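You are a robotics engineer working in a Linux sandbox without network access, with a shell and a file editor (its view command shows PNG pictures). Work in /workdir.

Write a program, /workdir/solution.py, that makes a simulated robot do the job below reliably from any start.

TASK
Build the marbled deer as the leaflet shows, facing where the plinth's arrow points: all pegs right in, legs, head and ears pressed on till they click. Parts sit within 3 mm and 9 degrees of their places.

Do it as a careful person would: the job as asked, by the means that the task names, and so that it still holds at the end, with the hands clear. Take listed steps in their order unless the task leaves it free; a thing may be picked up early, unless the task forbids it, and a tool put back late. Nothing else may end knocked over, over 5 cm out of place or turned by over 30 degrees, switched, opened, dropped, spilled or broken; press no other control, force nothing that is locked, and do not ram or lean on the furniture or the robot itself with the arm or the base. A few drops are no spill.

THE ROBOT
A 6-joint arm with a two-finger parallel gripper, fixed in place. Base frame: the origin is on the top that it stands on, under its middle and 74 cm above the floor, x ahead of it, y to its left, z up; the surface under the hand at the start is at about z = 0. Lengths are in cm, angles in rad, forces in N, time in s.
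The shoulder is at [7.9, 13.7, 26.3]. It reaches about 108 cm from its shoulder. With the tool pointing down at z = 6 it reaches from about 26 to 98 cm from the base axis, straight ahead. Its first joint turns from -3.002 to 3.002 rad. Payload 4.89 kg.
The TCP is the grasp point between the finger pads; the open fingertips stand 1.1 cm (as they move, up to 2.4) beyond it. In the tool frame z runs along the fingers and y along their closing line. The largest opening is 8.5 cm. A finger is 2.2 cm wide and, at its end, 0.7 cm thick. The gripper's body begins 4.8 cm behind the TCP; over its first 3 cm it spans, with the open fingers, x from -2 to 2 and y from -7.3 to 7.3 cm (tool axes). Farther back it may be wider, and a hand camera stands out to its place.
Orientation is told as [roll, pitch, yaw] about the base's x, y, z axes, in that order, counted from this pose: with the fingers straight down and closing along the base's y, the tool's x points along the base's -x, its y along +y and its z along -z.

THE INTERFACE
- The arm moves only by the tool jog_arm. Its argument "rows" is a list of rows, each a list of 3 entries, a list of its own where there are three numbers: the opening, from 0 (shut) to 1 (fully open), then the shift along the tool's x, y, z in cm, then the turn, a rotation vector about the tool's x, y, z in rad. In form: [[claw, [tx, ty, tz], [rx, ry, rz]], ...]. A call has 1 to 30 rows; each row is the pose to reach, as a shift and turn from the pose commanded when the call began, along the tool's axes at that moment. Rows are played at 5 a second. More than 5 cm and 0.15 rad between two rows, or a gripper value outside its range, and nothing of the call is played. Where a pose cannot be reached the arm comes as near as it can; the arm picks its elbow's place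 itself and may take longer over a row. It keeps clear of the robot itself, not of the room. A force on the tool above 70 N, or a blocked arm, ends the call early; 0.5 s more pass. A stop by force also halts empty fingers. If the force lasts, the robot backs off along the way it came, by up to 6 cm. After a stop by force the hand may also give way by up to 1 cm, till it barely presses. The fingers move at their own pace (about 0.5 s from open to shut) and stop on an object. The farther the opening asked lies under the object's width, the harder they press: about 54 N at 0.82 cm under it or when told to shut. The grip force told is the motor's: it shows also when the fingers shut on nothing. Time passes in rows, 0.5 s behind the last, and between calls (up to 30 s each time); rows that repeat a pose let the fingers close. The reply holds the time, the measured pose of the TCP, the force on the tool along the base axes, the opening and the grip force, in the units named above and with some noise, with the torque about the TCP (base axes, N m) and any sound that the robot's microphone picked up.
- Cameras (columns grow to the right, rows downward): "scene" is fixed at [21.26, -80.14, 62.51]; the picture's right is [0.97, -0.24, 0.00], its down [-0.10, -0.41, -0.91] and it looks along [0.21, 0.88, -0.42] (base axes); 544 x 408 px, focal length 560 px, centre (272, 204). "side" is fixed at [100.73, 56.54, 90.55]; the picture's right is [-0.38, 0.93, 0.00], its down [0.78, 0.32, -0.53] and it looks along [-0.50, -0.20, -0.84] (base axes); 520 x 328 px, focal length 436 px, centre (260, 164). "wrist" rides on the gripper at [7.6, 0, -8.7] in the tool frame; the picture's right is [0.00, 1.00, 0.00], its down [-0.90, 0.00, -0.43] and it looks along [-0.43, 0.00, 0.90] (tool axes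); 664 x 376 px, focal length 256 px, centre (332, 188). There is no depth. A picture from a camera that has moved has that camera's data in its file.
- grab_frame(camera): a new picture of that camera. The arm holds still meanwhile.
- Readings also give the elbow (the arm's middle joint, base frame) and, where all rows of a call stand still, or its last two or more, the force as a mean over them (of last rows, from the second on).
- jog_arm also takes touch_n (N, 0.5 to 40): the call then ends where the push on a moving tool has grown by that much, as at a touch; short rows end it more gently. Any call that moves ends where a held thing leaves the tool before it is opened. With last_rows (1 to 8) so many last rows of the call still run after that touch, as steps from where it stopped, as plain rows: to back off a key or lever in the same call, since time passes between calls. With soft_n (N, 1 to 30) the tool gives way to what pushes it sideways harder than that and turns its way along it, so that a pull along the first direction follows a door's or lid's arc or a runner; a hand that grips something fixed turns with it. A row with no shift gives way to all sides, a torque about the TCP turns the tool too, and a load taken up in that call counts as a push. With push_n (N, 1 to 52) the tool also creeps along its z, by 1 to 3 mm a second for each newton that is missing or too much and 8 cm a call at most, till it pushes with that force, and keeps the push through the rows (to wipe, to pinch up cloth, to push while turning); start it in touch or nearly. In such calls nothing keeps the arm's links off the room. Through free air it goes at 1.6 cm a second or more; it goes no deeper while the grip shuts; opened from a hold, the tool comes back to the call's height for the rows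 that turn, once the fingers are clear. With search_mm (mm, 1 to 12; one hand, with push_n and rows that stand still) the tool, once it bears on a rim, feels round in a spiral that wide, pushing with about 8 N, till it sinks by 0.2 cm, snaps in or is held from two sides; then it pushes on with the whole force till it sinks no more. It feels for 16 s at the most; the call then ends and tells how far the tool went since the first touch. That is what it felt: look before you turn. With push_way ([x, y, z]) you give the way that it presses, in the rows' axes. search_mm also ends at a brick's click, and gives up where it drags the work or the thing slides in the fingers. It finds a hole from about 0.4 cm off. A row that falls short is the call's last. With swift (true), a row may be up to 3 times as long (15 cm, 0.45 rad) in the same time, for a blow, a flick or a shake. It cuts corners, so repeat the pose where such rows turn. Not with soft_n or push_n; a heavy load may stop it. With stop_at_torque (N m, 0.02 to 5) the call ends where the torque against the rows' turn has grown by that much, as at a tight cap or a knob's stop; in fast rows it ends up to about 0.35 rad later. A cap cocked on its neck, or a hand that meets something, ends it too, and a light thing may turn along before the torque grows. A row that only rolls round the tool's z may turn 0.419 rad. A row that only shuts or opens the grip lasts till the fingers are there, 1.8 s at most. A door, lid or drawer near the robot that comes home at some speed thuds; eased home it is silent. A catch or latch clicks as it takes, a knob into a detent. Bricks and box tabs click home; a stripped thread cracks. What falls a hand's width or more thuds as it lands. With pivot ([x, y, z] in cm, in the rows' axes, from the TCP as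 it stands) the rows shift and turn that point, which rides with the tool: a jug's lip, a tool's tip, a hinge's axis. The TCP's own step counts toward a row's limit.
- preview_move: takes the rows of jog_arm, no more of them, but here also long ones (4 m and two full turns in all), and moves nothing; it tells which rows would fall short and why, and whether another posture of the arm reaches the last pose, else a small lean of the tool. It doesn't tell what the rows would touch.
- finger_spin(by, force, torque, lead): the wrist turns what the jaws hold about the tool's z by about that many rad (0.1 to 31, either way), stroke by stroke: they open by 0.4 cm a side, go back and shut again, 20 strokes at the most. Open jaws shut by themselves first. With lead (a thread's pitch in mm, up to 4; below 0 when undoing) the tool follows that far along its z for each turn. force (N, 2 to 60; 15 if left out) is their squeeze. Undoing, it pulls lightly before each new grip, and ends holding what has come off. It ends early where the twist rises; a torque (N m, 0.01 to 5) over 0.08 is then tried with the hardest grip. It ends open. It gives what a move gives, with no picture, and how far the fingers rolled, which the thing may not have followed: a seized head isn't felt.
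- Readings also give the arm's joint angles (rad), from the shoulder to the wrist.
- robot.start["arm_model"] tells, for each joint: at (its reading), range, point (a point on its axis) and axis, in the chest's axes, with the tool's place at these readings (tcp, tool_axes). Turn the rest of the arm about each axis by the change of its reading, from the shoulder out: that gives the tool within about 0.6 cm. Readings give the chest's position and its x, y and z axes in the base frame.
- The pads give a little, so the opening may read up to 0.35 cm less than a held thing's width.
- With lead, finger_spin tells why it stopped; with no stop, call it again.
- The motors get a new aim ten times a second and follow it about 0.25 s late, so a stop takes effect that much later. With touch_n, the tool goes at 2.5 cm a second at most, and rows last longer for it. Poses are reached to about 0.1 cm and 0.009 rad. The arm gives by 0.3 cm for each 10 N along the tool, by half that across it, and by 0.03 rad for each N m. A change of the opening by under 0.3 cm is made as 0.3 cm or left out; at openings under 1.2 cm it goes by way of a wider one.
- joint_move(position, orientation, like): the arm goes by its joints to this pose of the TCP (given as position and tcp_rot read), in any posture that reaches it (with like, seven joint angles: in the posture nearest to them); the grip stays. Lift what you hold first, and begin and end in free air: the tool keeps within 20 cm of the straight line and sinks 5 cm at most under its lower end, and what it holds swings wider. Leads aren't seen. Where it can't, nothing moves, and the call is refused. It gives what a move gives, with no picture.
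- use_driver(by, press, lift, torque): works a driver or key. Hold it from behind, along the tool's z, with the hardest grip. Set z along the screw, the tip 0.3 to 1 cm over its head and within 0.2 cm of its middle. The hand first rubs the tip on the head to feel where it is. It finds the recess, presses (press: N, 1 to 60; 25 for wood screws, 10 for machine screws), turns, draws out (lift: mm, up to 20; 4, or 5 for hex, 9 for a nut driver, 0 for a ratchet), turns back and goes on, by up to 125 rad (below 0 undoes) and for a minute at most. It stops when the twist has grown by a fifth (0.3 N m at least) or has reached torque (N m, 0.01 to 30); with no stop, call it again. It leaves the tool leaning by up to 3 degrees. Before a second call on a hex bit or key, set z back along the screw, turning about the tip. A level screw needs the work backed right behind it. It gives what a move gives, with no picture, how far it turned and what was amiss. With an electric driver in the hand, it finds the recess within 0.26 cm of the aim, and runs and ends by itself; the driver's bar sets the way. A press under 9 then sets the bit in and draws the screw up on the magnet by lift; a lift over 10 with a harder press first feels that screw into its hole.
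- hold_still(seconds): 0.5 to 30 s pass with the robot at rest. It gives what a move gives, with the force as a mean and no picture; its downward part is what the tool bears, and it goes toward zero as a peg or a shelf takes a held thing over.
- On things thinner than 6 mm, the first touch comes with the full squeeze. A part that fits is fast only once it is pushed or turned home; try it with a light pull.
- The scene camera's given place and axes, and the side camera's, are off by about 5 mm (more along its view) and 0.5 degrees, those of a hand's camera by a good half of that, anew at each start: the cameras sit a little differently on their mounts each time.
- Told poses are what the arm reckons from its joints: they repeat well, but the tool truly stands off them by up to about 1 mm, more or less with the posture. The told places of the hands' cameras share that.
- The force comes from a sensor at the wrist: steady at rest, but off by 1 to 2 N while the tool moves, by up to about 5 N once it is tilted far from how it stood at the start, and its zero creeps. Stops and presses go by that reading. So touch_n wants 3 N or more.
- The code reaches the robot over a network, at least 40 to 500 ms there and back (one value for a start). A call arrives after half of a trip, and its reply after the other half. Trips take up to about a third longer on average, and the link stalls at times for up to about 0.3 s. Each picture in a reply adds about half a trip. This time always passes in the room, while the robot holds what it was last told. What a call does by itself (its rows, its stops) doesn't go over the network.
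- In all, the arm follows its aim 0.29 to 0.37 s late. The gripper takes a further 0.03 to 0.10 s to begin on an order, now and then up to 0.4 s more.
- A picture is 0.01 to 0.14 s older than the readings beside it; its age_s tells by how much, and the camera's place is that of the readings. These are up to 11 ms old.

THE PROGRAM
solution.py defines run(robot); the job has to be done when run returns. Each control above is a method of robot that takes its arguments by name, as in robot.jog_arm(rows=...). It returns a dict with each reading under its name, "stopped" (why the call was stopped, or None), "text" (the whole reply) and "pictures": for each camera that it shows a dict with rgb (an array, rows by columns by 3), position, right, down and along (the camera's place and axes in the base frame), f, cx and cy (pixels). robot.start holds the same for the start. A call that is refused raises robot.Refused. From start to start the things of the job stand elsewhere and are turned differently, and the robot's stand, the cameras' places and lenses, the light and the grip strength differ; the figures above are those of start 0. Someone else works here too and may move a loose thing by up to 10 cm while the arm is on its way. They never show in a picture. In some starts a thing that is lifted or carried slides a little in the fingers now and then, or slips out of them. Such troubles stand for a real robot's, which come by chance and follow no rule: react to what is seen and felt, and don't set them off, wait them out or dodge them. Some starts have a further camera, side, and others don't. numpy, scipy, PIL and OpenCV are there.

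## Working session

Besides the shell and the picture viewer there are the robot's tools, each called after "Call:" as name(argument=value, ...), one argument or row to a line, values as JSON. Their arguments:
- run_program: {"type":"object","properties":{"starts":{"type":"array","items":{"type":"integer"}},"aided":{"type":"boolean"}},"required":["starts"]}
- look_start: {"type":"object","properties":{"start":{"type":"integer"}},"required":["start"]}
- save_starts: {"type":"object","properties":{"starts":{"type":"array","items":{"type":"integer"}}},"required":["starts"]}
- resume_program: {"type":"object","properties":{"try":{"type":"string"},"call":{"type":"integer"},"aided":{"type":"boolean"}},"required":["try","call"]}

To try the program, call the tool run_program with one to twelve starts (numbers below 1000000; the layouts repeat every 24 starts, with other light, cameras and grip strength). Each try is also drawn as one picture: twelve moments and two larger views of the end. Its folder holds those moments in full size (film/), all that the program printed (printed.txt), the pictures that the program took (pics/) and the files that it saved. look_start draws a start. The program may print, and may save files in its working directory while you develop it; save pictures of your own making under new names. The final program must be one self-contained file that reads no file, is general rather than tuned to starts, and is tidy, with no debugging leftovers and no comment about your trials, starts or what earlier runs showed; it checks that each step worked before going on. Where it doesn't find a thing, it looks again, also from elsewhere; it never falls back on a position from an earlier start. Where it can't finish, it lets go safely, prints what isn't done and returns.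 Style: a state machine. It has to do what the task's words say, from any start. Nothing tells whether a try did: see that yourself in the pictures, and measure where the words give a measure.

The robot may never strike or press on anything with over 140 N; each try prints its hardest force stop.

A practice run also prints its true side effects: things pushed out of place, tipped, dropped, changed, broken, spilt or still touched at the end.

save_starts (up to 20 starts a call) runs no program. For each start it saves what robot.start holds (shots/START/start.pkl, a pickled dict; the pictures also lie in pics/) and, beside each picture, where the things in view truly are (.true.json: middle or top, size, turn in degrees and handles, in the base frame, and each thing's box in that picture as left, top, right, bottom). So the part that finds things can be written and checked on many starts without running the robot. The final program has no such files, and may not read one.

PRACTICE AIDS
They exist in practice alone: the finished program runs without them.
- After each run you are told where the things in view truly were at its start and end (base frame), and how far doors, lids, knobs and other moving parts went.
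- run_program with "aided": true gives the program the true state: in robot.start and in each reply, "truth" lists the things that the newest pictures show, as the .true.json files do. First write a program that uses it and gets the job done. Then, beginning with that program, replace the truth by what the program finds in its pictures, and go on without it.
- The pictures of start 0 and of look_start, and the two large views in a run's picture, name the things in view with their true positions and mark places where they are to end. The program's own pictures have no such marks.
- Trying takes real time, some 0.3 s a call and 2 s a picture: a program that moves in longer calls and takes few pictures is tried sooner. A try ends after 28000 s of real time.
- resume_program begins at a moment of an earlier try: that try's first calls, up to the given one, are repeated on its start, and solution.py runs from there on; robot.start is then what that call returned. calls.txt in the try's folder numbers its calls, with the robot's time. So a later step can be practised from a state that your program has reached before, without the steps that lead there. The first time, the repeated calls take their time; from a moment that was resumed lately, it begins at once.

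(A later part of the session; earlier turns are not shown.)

```bash
cd /workdir; cat dev/src/c_edges.py dev/src/d_fit.py
```

```text
# ---------------------------------------------------------------- pictures and edge fitting

def ramp(v, low, high):
    return np.clip((v - low) / (high - low), 0, 1)


def likeness(rgb, colour):
    """How much balanced pixels (the table is 1, 1, 1) look like a colour, from 0 to 1."""
    r, g, b = np.moveaxis(np.log(np.maximum(rgb, 0) + 0.06), -1, 0)
    light = rgb.mean(-1)
    if colour == "blue":
        return ramp(b - r, 0.12, 0.3) * ramp(g - r, -0.03, 0.06) * ramp(b - g, 0.0, 0.08)
    if colour == "pink":
        return ramp(r - g, 0.12, 0.28) * ramp(b - g, -0.1, 0.0) * ramp(r - b, 0.0, 0.08)
    if colour == "teal":
        return ramp(g - r, 0.25, 0.5) * ramp(g - b, -0.15, -0.03)
    if colour == "gold":
        return ramp(g - b, 0.45, 0.8) * ramp(r - g, 0.05, 0.18)
    if colour == "wood":
        return ramp(r - b, 0.2, 0.35) * ramp(g - b, 0.1, 0.2) * ramp(r - g, 0.03, 0.1) * ramp(g - b, 0.9, 0.6)
    tint = np.maximum(np.abs(r - g), np.abs(b - g))
    if colour == "white":
        return ramp(tint, 0.3, 0.15) * ramp(light, 0.3, 0.6)
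    if colour == "black":
        return ramp(light, 0.85, 0.5) * ramp(tint, 0.55, 0.35)
    return ramp(rgb[..., 1], 0.9, 0.5)


class Camera:
    """A camera's place on its holder, and how well that is known."""

    def __init__(self, mount):
        self.mount = mount


class View:
    """A picture with the pose of what holds the camera, and the solids that stand in its way."""

    def __init__(self, picture, holder, camera, screens=()):
        rgb = picture["rgb"].astype(np.float32)
        some = rgb[::4, ::4].reshape(-1, 3)
        plain = (np.ptp(some, axis=1) < 0.35 * some.max(1)) & (some.mean(1) > 60)
        self.grey = np.median(some[plain], 0) if plain.sum() > 200 else np.full(3, 128, np.float32)
        self.rgb = rgb / self.grey
        self.f, self.centre = picture["f"], np.array([picture["cx"], picture["cy"]]) - 0.5
        self.size = np.array(rgb.shape[1::-1])
        self.holder, self.camera, self.screens = holder, camera, list(screens)

    @property
    def pose(self):
        return self.holder @ self.camera.mount

    def behind(self, screens):
        other = copy.copy(self)
        other.screens = self.screens + list(screens)
        return other

    def moved(self, T):
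        """The same picture, with the camera and its screens moved."""
        other = copy.copy(self)
        other.holder, other.screens = T @ self.holder, [solid.moved(T) for solid in self.screens]
        return other

    def pixels(self, local):
        return self.centre + self.f * local[..., :2] / np.maximum(local[..., 2:], 0.5)

    def project(self, points):
        return self.pixels(carry(inverse(self.pose), points))

    def rays(self, pixels):
        flat = (np.asarray(pixels, float) - self.centre) / self.f
        return np.concatenate([flat, np.ones_like(flat[..., :1])], -1) @ self.pose[:3, :3].T

    def on_level(self, pixels, z):
        eye, rays = self.pose[:3, 3], self.rays(pixels)
        return eye + rays * (z - eye[2]) / np.minimum(rays[..., 2:], -0.02)

    def inside(self, pixels, border=3):
        return ((pixels >= border) & (pixels <= self.size - 1 - border)).all(-1)

    def shows(self, points, screens=(), grow=0.0):
        """Which of the points lie in the picture with nothing before them."""
        eye, flat = self.pose[:3, 3], np.reshape(points, (-1, 3))
        shown = self.inside(self.project(flat)) & ((flat - eye) @ self.pose[:3, 2] > 1)
        shown[shown] = first_hit(self.screens + list(screens), eye, flat[shown] - eye, grow) > 1
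        return shown.reshape(np.shape(points)[:-1])

    def sample(self, pixels, image=None):
        where, image = np.asarray(pixels, np.float32), self.rgb if image is None else image
        got = cv2.remap(image, where.reshape(len(where), -1, 2), None, cv2.INTER_CUBIC, borderMode=cv2.BORDER_REPLICATE)
        return got.reshape(where.shape[:-1] + image.shape[2:])


Edges = namedtuple("Edges", "points pixels normals colours crease source")


def outline(shape, T, view, screens=(), spacing=2.0):
    """Points along the edges of a shape at pose T that the view should show."""
    to_camera = inverse(view.pose) @ T
    eye = inverse(to_camera)[:3, 3]
    pieces = []
    for i, solid in enumerate(shape.solids):
        local = carry(to_camera, solid.points)
        if local[:, 2].min() < 1.0:
            continue
        order = cv2.convexHull(view.pixels(local).astype(np.float32), returnPoints=False).ravel()
        loop = solid.points[order]
        pieces.append((loop, np.roll(loop, -1, 0), solid.colour, i, False, 0, order))
        if len(solid.lines):
            sight = unit(eye - solid.lines[:, 0])[:, None]
            shown = np.flatnonzero(((solid.lines[:, 2:] * sight).sum(-1) > 0.15).all(1))
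            if len(shown):
                pieces.append((solid.lines[shown, 0], solid.lines[shown, 1], solid.colour, i, True, 1, shown))
    for i, mark in enumerate(shape.marks):
        if unit(eye - mark.points.mean(0)) @ mark.normal > 0.3:
            order = np.arange(len(mark.points))
            if cv2.contourArea(view.pixels(carry(to_camera, mark.points)).astype(np.float32), True) < 0:
                order = order[::-1]
            loop = mark.points[order]
            pieces.append((loop, np.roll(loop, -1, 0), mark.colour, -1 - i, False, 2, order))
    found = []
    for start, end, colour, owner, crease, kind, order in pieces:
        step = view.pixels(carry(to_camera, end)) - view.pixels(carry(to_camera, start))
        length = np.linalg.norm(step, axis=1) + 1e-9
        total = np.cumsum(length)
        at = np.arange(spacing / 2, total[-1], max(spacing, total[-1] / 250))
        k = np.searchsorted(total, at)
        share = 1 - (total[k] - at) / length[k]
        n = len(at)
        found.append((start[k] + (end[k] - start[k]) * share[:, None], step[k, ::-1] * [1, -1] / length[k, None],
                      np.full(n, colour, "U6"), np.full(n, owner), np.full(n, crease),
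                      np.c_[np.full(n, kind), np.full(n, owner), order[k], np.roll(order, -1)[k], share]))
    if not found:
        return Edges(np.zeros((0, 3)), np.zeros((0, 2)), np.zeros((0, 2)), np.zeros(0, "U6"), np.zeros(0, bool), np.zeros((0, 5)))
    points, normals, colours, owners, crease, source = (np.concatenate(c) for c in zip(*found))
    pixels = view.pixels(carry(to_camera, points))
    keep = view.inside(pixels)
    rays = points - eye
    reach = np.linalg.norm(rays, axis=1)
    for i, solid in enumerate(shape.solids):
        depth = (1 - solid.entry(eye, rays)) * reach
        keep &= (owners == i) | (depth < np.where(owners < 0, 0.6, 0.0))
    world = carry(T, points)
    eye = view.pose[:3, 3]
    keep &= first_hit(list(screens) + view.screens, eye, world - eye, 0.12) > 1 - 0.15 / reach
    return Edges(points[keep], pixels[keep], normals[keep], colours[keep], crease[keep], source[keep])


CONTRAST = np.array([[0.3, 0.59, 0.11], [0.7, -0.7, 0.0], [-0.3, -0.3, 0.6]], np.float32).T


def find_edges(view, edges, window):
    """For each edge point, the offset of the picture's edge along its normal, and how sure that is."""
    n = len(edges.pixels)
    if not n:
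        return np.zeros(0), np.zeros(0)
    steps = np.arange(-2 * round(2 * window) - 6, 2 * round(2 * window) + 7) / 2
    along = edges.normals[:, ::-1] * [1, -1]
    line = edges.pixels[:, None] + steps[:, None] * edges.normals[:, None]
    rgb = sum(view.sample(line + side * along[:, None]) for side in (-0.8, 0, 0.8)) / 3
    change = (rgb[:, 4:-2] + rgb[:, 5:-1] / 2 - rgb[:, 2:-4] - rgb[:, 1:-5] / 2) @ CONTRAST / 2
    inner, outer = rgb[:, :-6], rgb[:, 6:]
    slope = np.linalg.norm(change, axis=-1)
    strength = slope / (0.25 + (inner + outer).mean(-1) / 2)
    fits = np.ones_like(strength)
    for colour in set(edges.colours):
        rows = (edges.colours == colour) & ~edges.crease
        fits[rows] = 0.15 + 0.85 * likeness(inner[rows], colour)
        if colour == "hole":
            fits[rows] *= change[rows, :, 0] > 0
        elif colour != "white":
            fits[rows] *= 1 - 0.5 * likeness(outer[rows], colour)
    offsets = steps[3:-3]
    peak = np.zeros_like(strength, bool)
    peak[:, 1:-1] = (slope[:, 1:-1] >= slope[:, :-2]) & (slope[:, 1:-1] > slope[:, 2:])
    sure = peak * fits * strength ** 2 / (strength ** 2 + 0.035 ** 2)
    best = (sure * (0.1 + np.minimum(strength, 0.2)) * np.exp(-0.5 * (offsets / window) ** 2)).argmax(1)
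    best = np.clip(best, 1, len(offsets) - 2)
    row = np.arange(n)
    before, here, after = (slope[row, best + k] for k in (-1, 0, 1))
    fine = np.clip((after - before) / np.maximum(2 * here - before - after, 1e-6) / 4, -0.25, 0.25)
    return offsets[best] + fine, sure[row, best] * np.where(edges.crease, 0.4, 1.0)


def pixel_gradient(view, local, normals):
    """How a point's pixel moves along the normal as the point moves along the camera's axes."""
    flat = (normals * local[:, :2]).sum(1, keepdims=True) / local[:, 2:]
    return np.c_[normals, -flat] * view.f / local[:, 2:]
Fit = namedtuple("Fit", "pose score spread seen")
WIDE, NEAR, FINE = (8, 6, 4, 3, 2, 1.5, 1, 1), (4, 3, 2, 1.5, 1, 1), (2, 1.5, 1, 1)
EDGE_NOISE, VIEW_NOISE = 1.0, 0.015


def weights(offsets, sure, window):
    return sure / (1 + (offsets / (0.3 + 0.4 * window)) ** 2) ** 2 / EDGE_NOISE ** 2


def drop_unknowns(H, g, spreads):
    """Takes the last unknowns, which have these spreads about zero, out of normal equations."""
    n = len(g) - len(spreads)
    gain = H[:n, n:] @ np.linalg.inv(H[n:, n:] + np.diag(1 / np.square(spreads)))
    return H[:n, :n] - gain @ H[n:, :n], g[:n] - gain @ g[n:]


def fit(shape, start, views, spread, windows=NEAR, screens=(), axes=np.eye(3), prior=None, pivot=None, spacing=2.0):
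    """The pose at which the shape's edges lie best on those of the pictures.

    spread tells how far it may be from prior: three shifts of the pivot and three turns, along axes.
    The score is the share of the edges that the pictures bear out.
    """
    prior = start if prior is None else prior
    pivot = shape.middle if pivot is None else pivot
    T, hold = start, 1 / np.square(spread)
    for window in windows:
        centre = carry(T, pivot)
        H, g, hits, seen = np.zeros((7, 7)), np.zeros(7), 0.0, 0.0
        for view in views:
            edges = outline(shape, T, view, screens, spacing * (1.5 if window > 2 else 1))
            if len(edges.points) < 4:
                continue
            offsets, sure = find_edges(view, edges, window)
            world, pose = carry(T, edges.points), view.pose
            slope = pixel_gradient(view, carry(inverse(pose), world), edges.normals) @ pose[:3, :3].T
            swell = np.where(edges.crease, 0.0, 1.0)
            J = np.c_[slope @ axes, np.cross(world - centre, slope) @ axes, swell, slope]
            w = weights(offsets, sure, window)
            dH, dg = drop_unknowns(J.T @ (J * w[:, None]), J.T @ (w * offsets), [VIEW_NOISE if len(views) > 1 else 1e-4] * 3)
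            H, g = H + dH, g + dg
            hits += (ramp(sure, 0.1, 0.4) * ramp(np.abs(offsets), 1.5, 0.7))[~edges.crease].sum()
            seen += swell.sum()
        H, g = drop_unknowns(H, g, [0.15])
        back = np.r_[(carry(prior, pivot) - centre) @ axes, Rotation.from_matrix(prior[:3, :3] @ T[:3, :3].T).as_rotvec() @ axes]
        H = H + np.diag(hold)
        change = np.linalg.solve(H, g + hold * back)
        R = turn(axes @ change[3:])
        T = frame(centre + axes @ change[:3] - R @ centre, R) @ T
    return Fit(T, hits / max(seen, 1), np.sqrt(np.diag(np.linalg.inv(H))), seen)


def calibrate(camera, targets, windows):
    """Finds the camera's true place on the hand. targets: [shape, pose, views, spread of the pose]."""
    for window in windows:
        H, g, back = np.diag([4.0] * 3 + [1e4] * 3), np.zeros(6), []
        for shape, T, views, spread in targets:
            A, b = np.zeros((12, 12)), np.zeros(12)
            for view in views:
                edges = outline(shape, T, view)
                offsets, sure = find_edges(view, edges, window)
                C = inverse(view.pose) @ T
                local = carry(C, edges.points)
                slope = pixel_gradient(view, local, edges.normals)
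                own = slope @ C[:3, :3]
                J = np.c_[-slope, -np.cross(local, slope), own, np.cross(edges.points, own), slope]
                w = weights(offsets, sure, window)
                dA, db = drop_unknowns(J.T @ (J * w[:, None]), J.T @ (w * offsets), [VIEW_NOISE] * 3)
                A, b = A + dA, b + db
            dH, dg = drop_unknowns(A, b, spread)
            H, g = H + dH, g + dg
            back.append((A[6:, 6:] + np.diag(1 / np.square(spread)), A[6:, :6], b[6:]))
        change = np.linalg.solve(H, g)
        camera.mount = camera.mount @ frame(change[:3], change[3:])
        for target, (own, mixed, b) in zip(targets, back):
            step = np.linalg.solve(own, b - mixed @ change)
            target[1] = target[1] @ frame(step[:3], step[3:])
```

```bash
cd /workdir; cat dev/src/e_arm.py dev/src/f_hand.py
```

```text
# ---------------------------------------------------------------- the arm's shape and reach

BASE = np.array([6.0, 0.0, 26.3])
UPPER_ARM, FOREARM, SIDE_STEP, WRIST_LINK, HAND_LENGTH = 42.5, 39.2, 13.4, 10.0, 24.2
JOINT_LOW = np.array([-2.9, -1.55, 0.2, -1.05, 0.33, -3.0])
JOINT_HIGH = np.array([2.9, 1.9, 2.78, 4.65, 2.8, 3.0])
HAND_DOWN = np.diag([-1.0, 1.0, -1.0])
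FLANGE = np.array([[-1.0, 0, 0], [0, 0, 1], [0, 1, 0]])
FULL_WIDTH = 8.5
STAND = [box((-21, -20, 0), (16.5, 14.5, 10.2), "black"), box((-19.5, -19, 0), (-12.5, -12, 150), "black")]


def about(axis, angles):
    return turn(np.asarray(angles)[..., None] * axis)


def joints(T):
    """Joint angles (elbow up) for one or many hand poses; NaN where it is out of reach."""
    R = T[..., :3, :3]
    wrist = T[..., :3, 3] - HAND_LENGTH * R[..., 2] - BASE
    with np.errstate(invalid="ignore"):
        out = np.sqrt(wrist[..., 0] ** 2 + wrist[..., 1] ** 2 - SIDE_STEP ** 2)
        q1 = np.arctan2(wrist[..., 1], wrist[..., 0]) - np.arctan2(SIDE_STEP, np.nan_to_num(out))
        R = about(Z, -q1) @ R
        q5 = np.arccos(np.clip(R[..., 1, 2], -1, 1))
        pitch = np.arctan2(-R[..., 0, 2], -R[..., 2, 2])
        x, z = out - WRIST_LINK * np.cos(pitch), wrist[..., 2] + WRIST_LINK * np.sin(pitch)
        q3 = np.arccos((x * x + z * z - UPPER_ARM ** 2 - FOREARM ** 2) / (2 * UPPER_ARM * FOREARM))
    q2 = np.arctan2(x, z) - np.arctan2(FOREARM * np.sin(q3), UPPER_ARM + FOREARM * np.cos(q3))
    roll = about(X, q5) @ about(Y, -pitch) @ R @ FLANGE.T
    return np.stack([q1, q2, q3, q2 + q3 - pitch, q5, np.arctan2(roll[..., 0, 2], roll[..., 0, 0])], -1)


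def links(q):
    """For rows of joint angles: hand poses, and shoulder, elbow (two sides) and the three wrist points."""
    swing, pitch = about(Z, q[:, 0]), about(Y, q[:, 1] + q[:, 2] - q[:, 3])
    elbow = about(Y, q[:, 1]) @ (UPPER_ARM * Z)
    wrist = elbow + about(Y, q[:, 1] + q[:, 2]) @ (FOREARM * Z)
    side = SIDE_STEP * Y
    points = np.stack([side + 0 * elbow, elbow + side, elbow, wrist, wrist + side, wrist + side + pitch @ (WRIST_LINK * X)], 1)
    points = BASE + points @ swing.transpose(0, 2, 1)
    T = np.tile(np.eye(4), (len(q), 1, 1))
    T[:, :3, :3] = swing @ pitch @ about(X, -q[:, 4]) @ about(Y, q[:, 5]) @ FLANGE
    T[:, :3, 3] = points[:, 5] + HAND_LENGTH * T[:, :3, 2]
    return T, points


def tip_reach(width):
    """How far the fingertips stand beyond the TCP: they swing forward as they close."""
    return np.sqrt(5.75 ** 2 - (width / 2 - 0.57) ** 2) - 3.3


@lru_cache(None)
def finger_balls(width):
    """Balls (x, y, z, radius) that fill the two pads, and those that fill the rest of the hand."""
    tip, half = tip_reach(width), width / 2
    pad = [(x * (0.8 if z < 0.5 else 1), half + 0.35, tip - z, 0.35) for x in (-0.75, 0, 0.75) for z in (0.35, 0.9, 1.6, 2.4, 3.3)]
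    rest = [(0, half + 0.7, tip - 1.3, 0.5), (0, half + 0.95, tip - 2.3, 0.75), (0, half + 1.4, tip - 3.5, 1.1), (0, half + 2.3, tip - 5.1, 1.2)]
    for share in (0, 0.4, 0.8):
        y, z = (1 - share) * np.array([half + 0.75, tip - 4.45]) + share * np.array([1.3, -7.75])
        rest += [(x, y, z, 0.75) for x in (-1.25, 0, 1.25)]
    rest += [(0, half / 2 + 3.6, tip / 2 - 7.4, 1.7), (0, 2.0, -6.9, 2.0), (0, 2.4, -9.2, 2.7)]
    pad, rest = (np.r_[balls, np.array(balls) * [1, -1, 1, 1]] for balls in (pad, rest))
    body = [(0, 0, -6.9, 2.1), (8.1, 0, -9.7, 2.4), (5.5, 0, -11.2, 1.3), (-4.5, 0, -9.6, 2.8)]
    return pad, np.r_[rest, body, [(0, 0, z, 4.4) for z in (-12.5, -15.5, -18.5, -21.5)]]


def hand_balls(width):
    return np.concatenate(finger_balls(round(width, 1)))


def pad_shape(width):
    tip, solids = tip_reach(width) + 0.12, []
    for side in (-1, 1):
        inner, outer = side * (width / 2 + 0.034), side * (width / 2 + 0.7)
        corners = ((1.09, tip - 3.73), (1.09, tip - 0.56), (0.97, tip - 0.17), (0.69, tip))
        lines = [[(1.09, inner, tip - 0.56), (1.09, inner, tip - 3.73), X, -side * Y], [(1.09, outer, tip - 0.56), (1.09, outer, tip - 3.73), X, X],
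                 [(1.09, inner, tip - 3.73), (1.09, outer, tip - 3.73), X, X]]
        points = [(u * x, y, z) for u in (-1, 1) for y in (inner, outer) for x, z in corners]
        solids.append(Solid(points, "black", BOX_FACES, lines).at((-0.04, 0, 0)))
    return Shape(solids)


def finger_screens(width):
    """What the hand hides from its own camera."""
    tip = tip_reach(width)
    back = [(0.8, 0.7, 0.3), (0.8, 1.1, 0.7), (1.4, 2.1, 3.0), (1.4, 0.1, 3.7), (2.0, 3.3, 5.0), (2.0, 0.0, 4.2), (2.0, 3.3, 7.0), (2.0, 0.0, 7.0)]
    backs = [Solid([(u * x, side * (width / 2 + y), tip - z) for u in (-1, 1) for x, y, z in back], "black") for side in (-1, 1)]
    return pad_shape(width).solids + backs + [box((-2.1, -7.3, -8), (2.1, 7.3, -4.7), "black")]


def arm_screens(T):
    """The arm with its hand at T, as it shows in pictures; the hand itself comes last."""
    p = links(np.nan_to_num(joints(T))[None])[1][0]
    rods = [(BASE * [1, 1, 0.3], BASE, 9), (BASE, p[0], 8), (p[0], p[1], 7.5), (p[1], p[2], 7.5), (p[2], p[3], 6), (p[3], p[4], 6), (p[4], p[5], 6)]
    return STAND + [rod(a, b, radius, "black") for a, b, radius in rods] + [rod(p[5], carry(T, -3 * Z), 8, "black")]


def segment_gap(points, start, end):
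    start, step = start[:, None], (end - start)[:, None]
    share = np.clip(((points - start) * step).sum(-1) / (step * step).sum(-1), 0, 1)
    return np.linalg.norm(points - start - share[..., None] * step, axis=-1)


def ball_gaps(centres, radii, solids, enough=4.0):
    """The least gap between each row of balls and the solids or the table."""
    least = np.minimum((centres[..., 2] - radii).min(1), enough)
    low, high = centres.min((0, 1)) - radii.max() - enough, centres.max((0, 1)) + radii.max() + enough
    for solid in solids:
        if (solid.middle + solid.radius < low).any() or (solid.middle - solid.radius > high).any():
            continue
        row, ball = np.nonzero(((centres - solid.middle) ** 2).sum(-1) < (solid.radius + radii + enough) ** 2)
        np.minimum.at(least, row, solid.gap(centres[row, ball]) - radii[ball])
    return least


def placed_balls(poses, balls):
    return balls[:, :3] @ poses[:, :3, :3].transpose(0, 2, 1) + poses[:, None, :3, 3]


def posture_margin(q):
    """How far, in cm, rows of joint angles keep the arm off itself; very low beyond the joints' ranges."""
    valid = ((q >= JOINT_LOW) & (q <= JOINT_HIGH)).all(1)
    T, p = links(np.nan_to_num(q))
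    hand = np.array([(0, 0, 0, 5.0), (0, 0, -7, 6.5), (8.1, 0, -9.7, 2.5), (0, 0, -13, 4.4), (0, 0, -19, 4.4)])
    centres = np.concatenate([placed_balls(T, hand), p[:, 4:]], 1)
    radii = np.r_[hand[:, 3], 5.5, 5.5]
    foot = np.broadcast_to(BASE, p[:, 0].shape)
    gaps = [segment_gap(centres, p[:, 0], p[:, 1]) - radii - 8.0, segment_gap(centres, foot * [1, 1, 0.3], foot) - radii - 9.0,
            segment_gap(centres[:, :5], p[:, 2], p[:, 3]) - radii[:5] - 5.5]
    return np.where(valid, np.concatenate(gaps, 1).min(1), -99.0)


def clearance(poses, balls, solids):
    """For hand poses: the least gap to the solids, with the arm's gaps counted 1.5 cm short."""
    poses = np.asarray(poses).reshape(-1, 4, 4)
    q = joints(poses)
    gap = np.minimum(posture_margin(q), 4.0)
    some = np.flatnonzero(gap > -50)
    if len(some):
        p = links(q[some])[1]
        chain = np.concatenate([np.linspace(p[:, a], p[:, b], n, axis=1) for a, b, n in ((0, 1, 6), (2, 3, 8), (3, 4, 3), (4, 5, 3))], 1)
        chain = np.concatenate([chain, 1.4 * p[:, 5:] - 0.4 * p[:, 4:5], 1.3 * p[:, 3:4] - 0.3 * p[:, 4:5]], 1)
        radii = np.r_[[8.0] * 6, [6.0] * 8, [5.6] * 6, 4.6, 5.0] + 1.5
        gap[some] = np.min([gap[some], ball_gaps(chain[:, 2:], radii[2:], solids + STAND),
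                            ball_gaps(placed_balls(poses[some], balls), balls[:, 3], solids + STAND)], 0)
    return gap


def straight(A, B, length=2.0, angle=0.1):
    """Poses on the straight way from A to B, without A."""
    d = twist(A, B)
    n = int(np.ceil(max(np.linalg.norm(d[:3]) / length, np.linalg.norm(d[3:]) / angle, 1e-6)))
    return [A @ frame(d[:3] * k / n, d[3:] * k / n) for k in range(1, n + 1)]


def by_joints(A, B):
    """Poses on the way from A to B on which the joints turn evenly and the height changes evenly."""
    qa, qb = joints(A), joints(B)
    n = int(max(apart(A, B)[0] / 2.5, np.abs(qb - qa).max() / 0.08)) + 1
    poses = links(np.linspace(qa, qb, n + 1)[1:])[0]
    poses[:, :3, 3] = np.linspace(polar(A[:3, 3]), polar(B[:3, 3]), n + 1)[1:]
    radius, bearing = poses[:, 0, 3].copy(), poses[:, 1, 3].copy()
    poses[:, 0, 3], poses[:, 1, 3] = BASE[0] + radius * np.cos(bearing), radius * np.sin(bearing)
    return list(poses)


def polar(p):
    return np.array([np.hypot(p[0] - BASE[0], p[1]), np.arctan2(p[1], p[0] - BASE[0]), p[2]])


def upright(T, height):
    """The hand pointing straight down over T, at that height, with its roll kept."""
    z = T[:3, 2]
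    axis = np.cross(z, -Z)
    R = turn(axis / max(np.linalg.norm(axis), 1e-9) * np.arccos(np.clip(-z[2], -1, 1))) @ T[:3, :3]
    return frame((T[0, 3], T[1, 3], height), R)


def detours(T, count, chance):
    """Poses near T that a way may lead through: some above it, and some at random."""
    radius, bearing, height = polar(T[:3, 3])
    inward = np.array([np.cos(bearing), np.sin(bearing), 0]) * (np.clip(radius, 45, 70) - radius)
    poses = [T @ frame(-Z * back) for back in (3, 7)] + [shifted(T, Z * up) for up in (2, 5, 9, 14, 20, 28)]
    poses += [shifted(upright(T, height + up), inward * share) for up in (5, 12, 22, 34) for share in (0.4, 1)]
    for _ in range(count):
        shift = chance.uniform([-1, -1, -0.2], [1, 1, 1.6]) * chance.choice([6, 12, 22])
        start = T if chance.random() < 0.5 else upright(T, height)
        poses.append(frame(T[:3, 3] + shift, turn(chance.normal(0, 1, 3) * [0.15, 0.15, 0.7]) @ start[:3, :3]))
    return poses


def route(A, B, balls, solids, floor=0.0):
    """Poses that lead from A to B clear of everything and, away from the ends, above floor; or None."""
    end_gaps, ends = clearance([A, B], balls, solids), np.array([A[:3, 3], B[:3, 3]])

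    def free(poses):
        places = np.array(poses)[:, None, :3, 3]
        needed = np.minimum((end_gaps - 0.2 + 0.25 * np.linalg.norm(places - ends, axis=2)).min(1), 2.0)
        lowest = np.minimum((ends[:, 2] - 4 + np.linalg.norm((places - ends)[..., :2], axis=2)).min(1), floor)
        return (places[:, 0, 2] >= lowest) & (clearance(poses, balls, solids) >= needed)

    def leg(P, Q):
        distance, angle = apart(P, Q)
        poses = straight(P, Q) if angle < 0.6 and distance < 15 else by_joints(P, Q)
        smooth = (np.abs(np.diff(joints(np.array([P] + poses)), axis=0)) < 0.5).all()
        return poses if smooth and free(poses).all() else None

    if end_gaps.min() < -50:
        return None
    chance = np.random.default_rng(0)
    for count in (0, 25):
        nodes = detours(A, count, chance) + detours(B, count, chance)
        nodes = np.array([A, B] + list(itertools.compress(nodes, free(nodes))))
        q, places = joints(nodes), nodes[:, :3, 3]
        lengths = 2 + np.linalg.norm(places[:, None] - places, axis=2) + 8 * np.linalg.norm(q[:, None] - q, axis=2)
        legs = {}
        while len(legs) < 350:
            before = dijkstra(lengths, indices=1, return_predecessors=True)[1]
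            if before[0] < 0:
                break
            poses, here = [], 0
            while here != 1:
                key = here, before[here]
                if key not in legs:
                    legs[key] = leg(nodes[here], nodes[before[here]])
                if legs[key] is None:
                    lengths[key] = lengths[key[::-1]] = 0
                    break
                poses, here = poses + legs[key], before[here]
            else:
                return poses
    return None
# ---------------------------------------------------------------- driving the robot

class Trouble(Exception):
    """A step did not go as planned."""


class NoWay(Trouble):
    """The hand can't get to a pose; it has not moved."""


def tool_pose(reading):
    return frame(reading["position"], Rotation.from_euler("xyz", reading["tcp_rot"]).as_matrix() @ HAND_DOWN)


def camera_pose(picture):
    u, _, v = np.linalg.svd(np.c_[picture["right"], picture["down"], picture["along"]])
    return frame(picture["position"], u @ v)


class Hand:
    """The robot's controls, in terms of hand poses in the base frame."""

    def __init__(self, robot):
        self.robot, self.reading = robot, robot.start
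        self.pose = self.aim = tool_pose(robot.start)
        self.told_mount = inverse(self.pose) @ camera_pose(robot.start["pictures"]["wrist"])
        self.camera = Camera(self.told_mount.copy())
        self.fixed_cameras = [name for name in robot.start["pictures"] if name != "wrist"]
        self.opening = FULL_WIDTH
        self.clicks = 0

    @property
    def width(self):
        return float(np.clip(self.reading["width"], 0, FULL_WIDTH))

    @property
    def holds(self):
        return self.width > self.opening + 0.3

    def note(self, reading):
        self.reading, self.pose = reading, tool_pose(reading)
        heard = reading["text"].partition("heard:")[2]
        self.clicks += "snap" in heard or "click" in heard

    def play(self, poses, rest=0, **options):
        """Goes through the poses and rests at the last; returns why it stopped early, or None."""
        poses = list(poses) + [poses[-1]] * rest
        while poses:
            rows, last = [], np.zeros(6)
            while poses and len(rows) < 30 and np.linalg.norm(last[3:]) < 1.5:
                goal = twist(self.aim, poses[0])
                n = int(np.ceil(max(np.linalg.norm(goal[:3] - last[:3]) / 4.8, np.linalg.norm(goal[3:] - last[3:]) / 0.145, 1e-6)))
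                last = last + (goal - last) / n
                rows.append([self.opening / FULL_WIDTH, last[:3].tolist(), last[3:].tolist()])
                poses = poses[n == 1:]
            self.note(self.robot.jog_arm(rows=rows, **options))
            stopped = self.reading["stopped"] or ("out of reach" if "out of reach" in self.reading["text"] else None)
            if stopped and "on the row's line" in stopped:
                way = self.aim[:3, :3] @ unit(last[:3])
                self.aim = shifted(self.aim, way * ((self.pose - self.aim)[:3, 3] @ way))
            elif stopped or "push_n" in options:
                self.aim = self.pose
            else:
                self.aim = self.aim @ frame(last[:3], last[3:])
            if stopped and "left the tool" in stopped:
                raise Trouble("the part slipped out of the fingers")
            if stopped:
                return stopped
        return None

    def go(self, poses):
        """A move through free air."""
        stopped = self.play(poses)
        if stopped:
            raise Trouble(f"a move was cut short: {stopped}")
        if apart(self.aim, self.pose)[0] > 0.3:
            self.aim = self.pose

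    def move(self, T, pace=2.0):
        self.go(straight(self.aim, T, pace))

    def settle(self, T, pace=1.0):
        """Goes to T and takes out what the arm falls short of it."""
        self.move(T, pace)
        distance, angle = apart(self.pose, T)
        if distance > 0.08 or angle > 0.012:
            self.go([T @ inverse(self.pose) @ self.aim])

    def feel(self, shift, force, pace):
        """Moves straight by the shift until it meets that force; returns whether it did."""
        return self.play(straight(self.aim, shifted(self.aim, shift), pace), touch_n=force) is not None

    def push(self, way, force, rows, **options):
        """Presses along a way with that force."""
        self.play([self.aim], rest=rows, push_n=force, push_way=(way @ self.aim[:3, :3]).tolist(), **options)

    def rest(self):
        """The force on the tool as it stands still."""
        self.play([self.aim], rest=2)
        return np.array(self.reading.get("mean force", self.reading["force"]))

    def set_opening(self, width, gently=False):
        width = float(np.clip(width, 0, FULL_WIDTH))
        if gently:
            steps = np.linspace(self.opening, width, int(abs(width - self.opening) / 0.35) + 2)[1:]
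            self.note(self.robot.jog_arm(rows=[[w / FULL_WIDTH, [0, 0, 0], [0, 0, 0]] for w in steps[-28:]]))
        self.opening = width
        self.play([self.aim], rest=1)

    def look(self):
        picture = self.robot.grab_frame(camera="wrist")["pictures"]["wrist"]
        self.pose = camera_pose(picture) @ inverse(self.told_mount)
        view = View(picture, self.pose, self.camera, [solid.moved(self.pose) for solid in finger_screens(self.width)])
        view.bare = view.moved(inverse(self.pose))
        return view

    def look_from(self, name):
        picture = self.robot.grab_frame(camera=name)["pictures"][name]
        return View(picture, camera_pose(picture), Camera(np.eye(4)), arm_screens(self.pose))
```

```bash
cd /workdir; cat dev/src/g_grasps.py dev/src/j_table.py
```

```text
# ---------------------------------------------------------------- grasps

# hand: the hand's pose in the part's axes; width: the part's width between the pads; centre: the point between them
Grasp = namedtuple("Grasp", "hand width centre cost")
PICK_PLAY, RELEASE_PLAY = 1.2, 0.8


def pinches(kind):
    """The ways to pinch a part: the point between the pads, the closing line, and a cost."""
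    def round_z(point, angles, cost):
        return [(point, turn(Z * np.radians(a)) @ X, cost) for a in angles]

    if kind == "leg":
        return [((0, 0, 2.7), Y, 0), ((0, 0, 2.4), X, 0.5)] + round_z((0, 0, 2.7), (30, 60, 120, 150), 2)
    if kind == "body":
        return [((0, 0, 8.3), Y, 0), ((0, 0, 8.3), X, 0), ((0, 0, 3.2), Y, 1.5)]
    if kind == "head":
        return [((0, 0, 3.4), Y, 0)]
    if kind == "arm":
        return [((0, 0, 3.6), Y, 0), ((0, 0, 2.8), Y, 1)] + round_z((0, 0, 2.1), (0, 20, 40, 140, 160), 2) + round_z((0, 0, 2.8), (70, 110), 2)
    if kind == "muzzle":
        return [((0, 0, 1.2), X, 0), ((0, 0, 1.2), Z, 1)]
    if kind == "tail":
        return [((0, 0, 0.85), X, 0), ((0, 0, 0.95), Z, 1)]
    if kind == "collar":
        return [((0, 0, 0.28), X, 0)] + round_z((0, 0, 0.28), (25, 50, 130, 155), 0.5)
    if kind == "antler":
        return [((0.55, 0, 4.5), Y, 0), ((0, 0, 1.9), X, 1), ((0, 0, 1.9), Y, 1)]
    leaf = leaf_frame(1 if kind == "left ear" else -1)
    across = [leaf[:3, :3] @ turn(Z * roll) @ X for roll in (0, -0.17, 0.17)]
    return [(carry(leaf, (0, 0, 0.1)), line, cost) for line, cost in zip([Y] + across, (0, 0.3, 0.5, 0.5))]


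@lru_cache(None)
def grasps(kind):
    """Every grasp of a part in which only the pads touch it."""
    shape, found = SHAPES[kind], []
    for centre, line, cost in pinches(kind):
        centre = np.array(centre, float)
        held = min(shape.solids, key=lambda solid: solid.gap(centre))
        reach = (held.points - centre) @ line
        width, centre = np.ptp(reach), centre + line * (reach.max() + reach.min()) / 2
        first = Z if abs(line[2]) < 0.5 else Y
        first = unit(first - line * (first @ line))
        pad, rest = finger_balls(round(width + 0.1, 1))
        for angle, sign, depth, aside in itertools.product(np.radians(np.arange(0, 360, 10)), (1, -1), (0.2, 0.45, 0.8, 1.2), (0, -0.35, 0.35, -0.65, 0.65)):
            z = turn(line * angle) @ first
            x = np.cross(sign * line, z)
            T = frame(centre + z * (depth - tip_reach(width)) + x * aside, np.c_[x, sign * line, z])
            gaps = [min(solid.gap(carry(T, balls[:, :3])).__sub__(balls[:, 3]).min() for solid in shape.solids) for balls in (pad, rest)]
            if gaps[0] > -0.06 and gaps[1] > 0.1:
                found.append(Grasp(T, width, centre, cost + 0.9 * (1.2 - depth) ** 2 + 2.2 * aside ** 2))
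    return found


def lean(poses):
    return np.arccos(np.clip(-poses[..., 2, 2], -1, 1))


def least_clearance(poses, moves, balls, solids, needed):
    """The least clearance of each pose over the moves; a pose is dropped once it has less than needed."""
    gap = np.full(len(poses), np.inf)
    for move in moves:
        some = np.flatnonzero(gap >= needed)
        if len(some):
            gap[some] = np.minimum(gap[some], clearance(move(poses[some]), balls, solids))
    return gap


def backed_off(distance):
    return lambda poses: poses @ frame(-Z * distance)


def offset_by(shift):
    return lambda poses: frame(shift) @ poses


def grasp_costs(options, part_pose, solids, play, moves, most_lean):
    """What it costs to hold a part at that pose with each grasp, having opened by play; inf where it can't be."""
    hands = part_pose @ np.array([g.hand for g in options])
    widths = np.round([g.width for g in options], 1)
    gap = np.full(len(options), -1.0)
    for width in set(widths):
        some = np.flatnonzero((widths == width) & (lean(hands) < most_lean))
        opened = min(width + play, FULL_WIDTH)
        shut = least_clearance(hands[some], [backed_off(0)] + moves, hand_balls(width), solids, 0.08)
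        gap[some] = shut
        some = some[shut >= 0.08]
        gap[some] = np.minimum(gap[some], least_clearance(hands[some], map(backed_off, (0, 1.2, 2.5, 4)), hand_balls(opened), solids, 0.08))
    q = np.nan_to_num(joints(hands))
    strain = 2 * ramp(q[:, 2], 0.6, 0.2) + ramp(np.abs(q[:, 4] - np.pi / 2), 0.9, 1.25) + ramp(np.abs(q[:, 5]), 2.8, 3.0)
    return np.where(gap >= 0.08, 1.2 * lean(hands) ** 2 + 1.5 * ramp(gap, 0.5, 0.0) ** 2 + strain, np.inf)


def pick_costs(options, pose, solids):
    return grasp_costs(options, pose, solids, PICK_PLAY, [offset_by(Z * 1.5), offset_by(Z * 3)], 1.05)


def seat_costs(options, pose, step, solids, coming_in=True):
    moves = [offset_by(-pose[:3, :3] @ step.way * (step.depth + more)) for more in (0, 2)]
    return grasp_costs(options, pose, solids, RELEASE_PLAY if coming_in else PICK_PLAY, moves * coming_in, 1.65)


def ranked(options, costs, most=None):
    """The grasps that can be, cheapest first, with their costs; of like grasps only the best."""
    best = {}
    for i in np.argsort(costs)[:np.isfinite(costs).sum()]:
        best.setdefault(options[i].hand[:3, :3].round(2).tobytes(), options[i]._replace(cost=costs[i]))
    return list(best.values())[:most]


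def own_costs(options):
    return np.array([grasp.cost for grasp in options])


def direct_grasps(part, options, seat, step, solids):
    """The grasps with which a part can be picked and put straight at its seat."""
    costs = own_costs(options) + pick_costs(options, part.pose, solids)
    some = np.flatnonzero(np.isfinite(costs))
    if len(some):
        costs[some] += seat_costs([options[i] for i in some], seat, step, solids)
    return ranked(options, costs)


def stopover(part, options, seat, step, spots, solids):
    """Where to set a part down for a new grasp: the cost, that pose, and the grasps that take it there."""
    firsts = ranked(options, own_costs(options) + pick_costs(options, part.pose, solids), 120)
    seconds = ranked(options, own_costs(options) + seat_costs(options, seat, step, solids), 120)
    best = (np.inf, None, [])
    if firsts and seconds:
        rests = resting_poses(part.kind)[:4]
        if part.pose[2, 2] < 0.99 and (part.shape.points @ part.pose[2, :3]).min() + part.pose[2, 3] < 0.3:
            rests = rests + [on_table(part.kind, part.pose[:3, :3])]
        for spot, rest, yaw in itertools.product(spots, rests, np.radians(np.arange(0, 360, 45))):
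            pose = frame(spot, Z * yaw) @ rest
            there = own_costs(firsts) + pick_costs(firsts, pose, solids)
            if there.min() < best[0]:
                onward = min((own_costs(seconds) + pick_costs(seconds, pose, solids)).min(), 14 - 4 * pose[2, 2])
                if there.min() + onward < best[0]:
                    best = (there.min() + onward, pose, ranked(firsts, there))
    return best
# ---------------------------------------------------------------- what is known of the table

SEATS = {"plinth": np.eye(4)}
for _step in STEPS:
    SEATS[_step.name] = SEATS[_step.onto] @ _step.seat
KINDS = {"plinth": "plinth", **{step.name: step.kind for step in STEPS}}


class Thing:
    """A loose thing, where it was last seen, and how well it was made out there."""

    def __init__(self, kind, pose, score=1.0):
        self.kind, self.pose, self.score = kind, pose, score
        self.snags = self.stopovers = 0

    @property
    def shape(self):
        return SHAPES[self.kind]

    @property
    def place(self):
        return carry(self.pose, self.shape.middle)

    @property
    def solids(self):
        return self.shape.moved(self.pose).solids


def family(kind):
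    return kind.split()[-1]


class Table:
    """The loose things, the fixtures, and the deer as far as it is built."""

    def __init__(self):
        self.things, self.walls, self.known_top = [], [], []
        self.plinth = self.leaflet = None
        self.built = {"plinth": np.eye(4)}

    def wanted(self):
        """The kinds of the things that should be lying loose, each as often as it is there."""
        return ["block"] + [step.kind for step in STEPS if step.name not in self.built]

    def like(self, kind):
        return [thing for thing in self.things if family(thing.kind) == family(kind)]

    def share(self, kind):
        return sum(family(other) == family(kind) for other in self.wanted())

    def missing(self, score):
        """The kinds of which too few have been made out that well."""
        return sorted({kind for kind in self.wanted() if sum(thing.score >= score for thing in self.like(kind)) < self.share(kind)})

    def add(self, thing):
        """Notes a thing; where that makes one too many of its kind, the least certain goes."""
        self.things.append(thing)
        self.known_top.append(thing.place)
        if len(self.like(thing.kind)) > self.share(thing.kind):
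            self.things.remove(min(self.like(thing.kind), key=lambda other: other.score))

    def is_uneven(self, place):
        return min(solid.gap(place * [1, 1, 0]) for solid in self.solids() if is_support(solid)) < 4

    def explaining(self, colour):
        """The known solids that account for a patch of that colour in a picture."""
        return [solid for solid in self.solids() if not is_support(solid) or solid.colour == colour]

    def ground(self, step):
        """Places all over the table round the plinth, within the arm's reach."""
        steps = np.arange(-56, 57, step)
        places = self.plinth[:3, 3] * [1, 1, 0] + np.stack(np.meshgrid(steps, steps, [0]), -1).reshape(-1, 3)
        x, y, _ = carry(inverse(self.leaflet.pose), places).T
        return places[(np.min([solid.gap(places + Z) for solid in self.walls + STAND], 0) > 1) & ((np.abs(x) > 21) | (y < -9.5))
                      & (np.linalg.norm(places - self.plinth[:3, 3], axis=1) < 56) & (np.linalg.norm(places[:, :2] - BASE[:2], axis=1) < 102)]

    def deer(self, names=None):
        """The built parts, or those of them that are named, in the plinth's axes."""
        names = self.built if names is None else names
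        return sum((SHAPES[KINDS[name]].moved(self.built[name]) for name in names), Shape())

    def seat(self, step):
        return self.plinth @ self.built[step.onto] @ step.seat

    def deer_solids(self, without=None):
        return self.deer([name for name in self.built if name != without]).moved(self.plinth).solids

    def surroundings(self, without=None):
        return self.walls + [solid for thing in self.things + [self.leaflet] if thing not in (without, None) for solid in thing.solids]

    def solids(self, without=None):
        return self.surroundings(without) + ([] if self.plinth is None else self.deer_solids())

    def free_spots(self, without=None, count=2):
        """Roomy places within easy reach, on the part of the table where things have been seen to lie."""
        hull = cv2.convexHull(np.array(self.known_top, np.float32)[:, :2].copy())
        (left, near), (right, far) = hull.min((0, 1)), hull.max((0, 1))
        spots = np.array([(x, y, 0) for x in np.arange(left, right, 2) for y in np.arange(near, far, 2)
                          if cv2.pointPolygonTest(hull, (float(x), float(y)), True) > -3])
        room = np.min([solid.gap(spots + 2 * Z) for solid in self.solids(without) + STAND], 0)
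        tall = np.min([solid.gap(spots + 15 * Z) for solid in self.solids(without) + STAND], 0)
        merit = np.minimum(room, 10) + 0.3 * np.minimum(tall, 22) - 0.4 * np.maximum(np.abs(np.linalg.norm(spots[:, :2] - BASE[:2], axis=1) - 60) - 12, 0)
        chosen = []
        for i in np.argsort(-merit):
            if len(chosen) < count and room[i] > 4.5 and all(np.linalg.norm(spots[i] - other) > 10 for other in chosen):
                chosen.append(spots[i])
        return chosen


def viewpoints(place, distances, slants, mount):
    """Hand poses whose camera looks at a place, with the distance and the slant of each."""
    poses, notes = [], []
    for distance, slant, yaw in itertools.product(distances, slants, np.radians(np.arange(0, 360, 15))):
        R = turn(Z * yaw) @ HAND_DOWN @ turn(-Y * slant)
        poses.append(frame(place - R @ (mount[:3, 3] + distance * mount[:3, 2]), R))
        notes.append((distance, slant))
    return np.array(poses), *np.transpose(notes)


def hidden_share(eye, place, radius, screens):
    """How much of a ball round a place the screens hide from an eye."""
    points = place + radius * np.array([0 * X, X, -X, Y, -Y, Z])
    return np.mean(first_hit(screens, eye, points - eye) < 1)
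```

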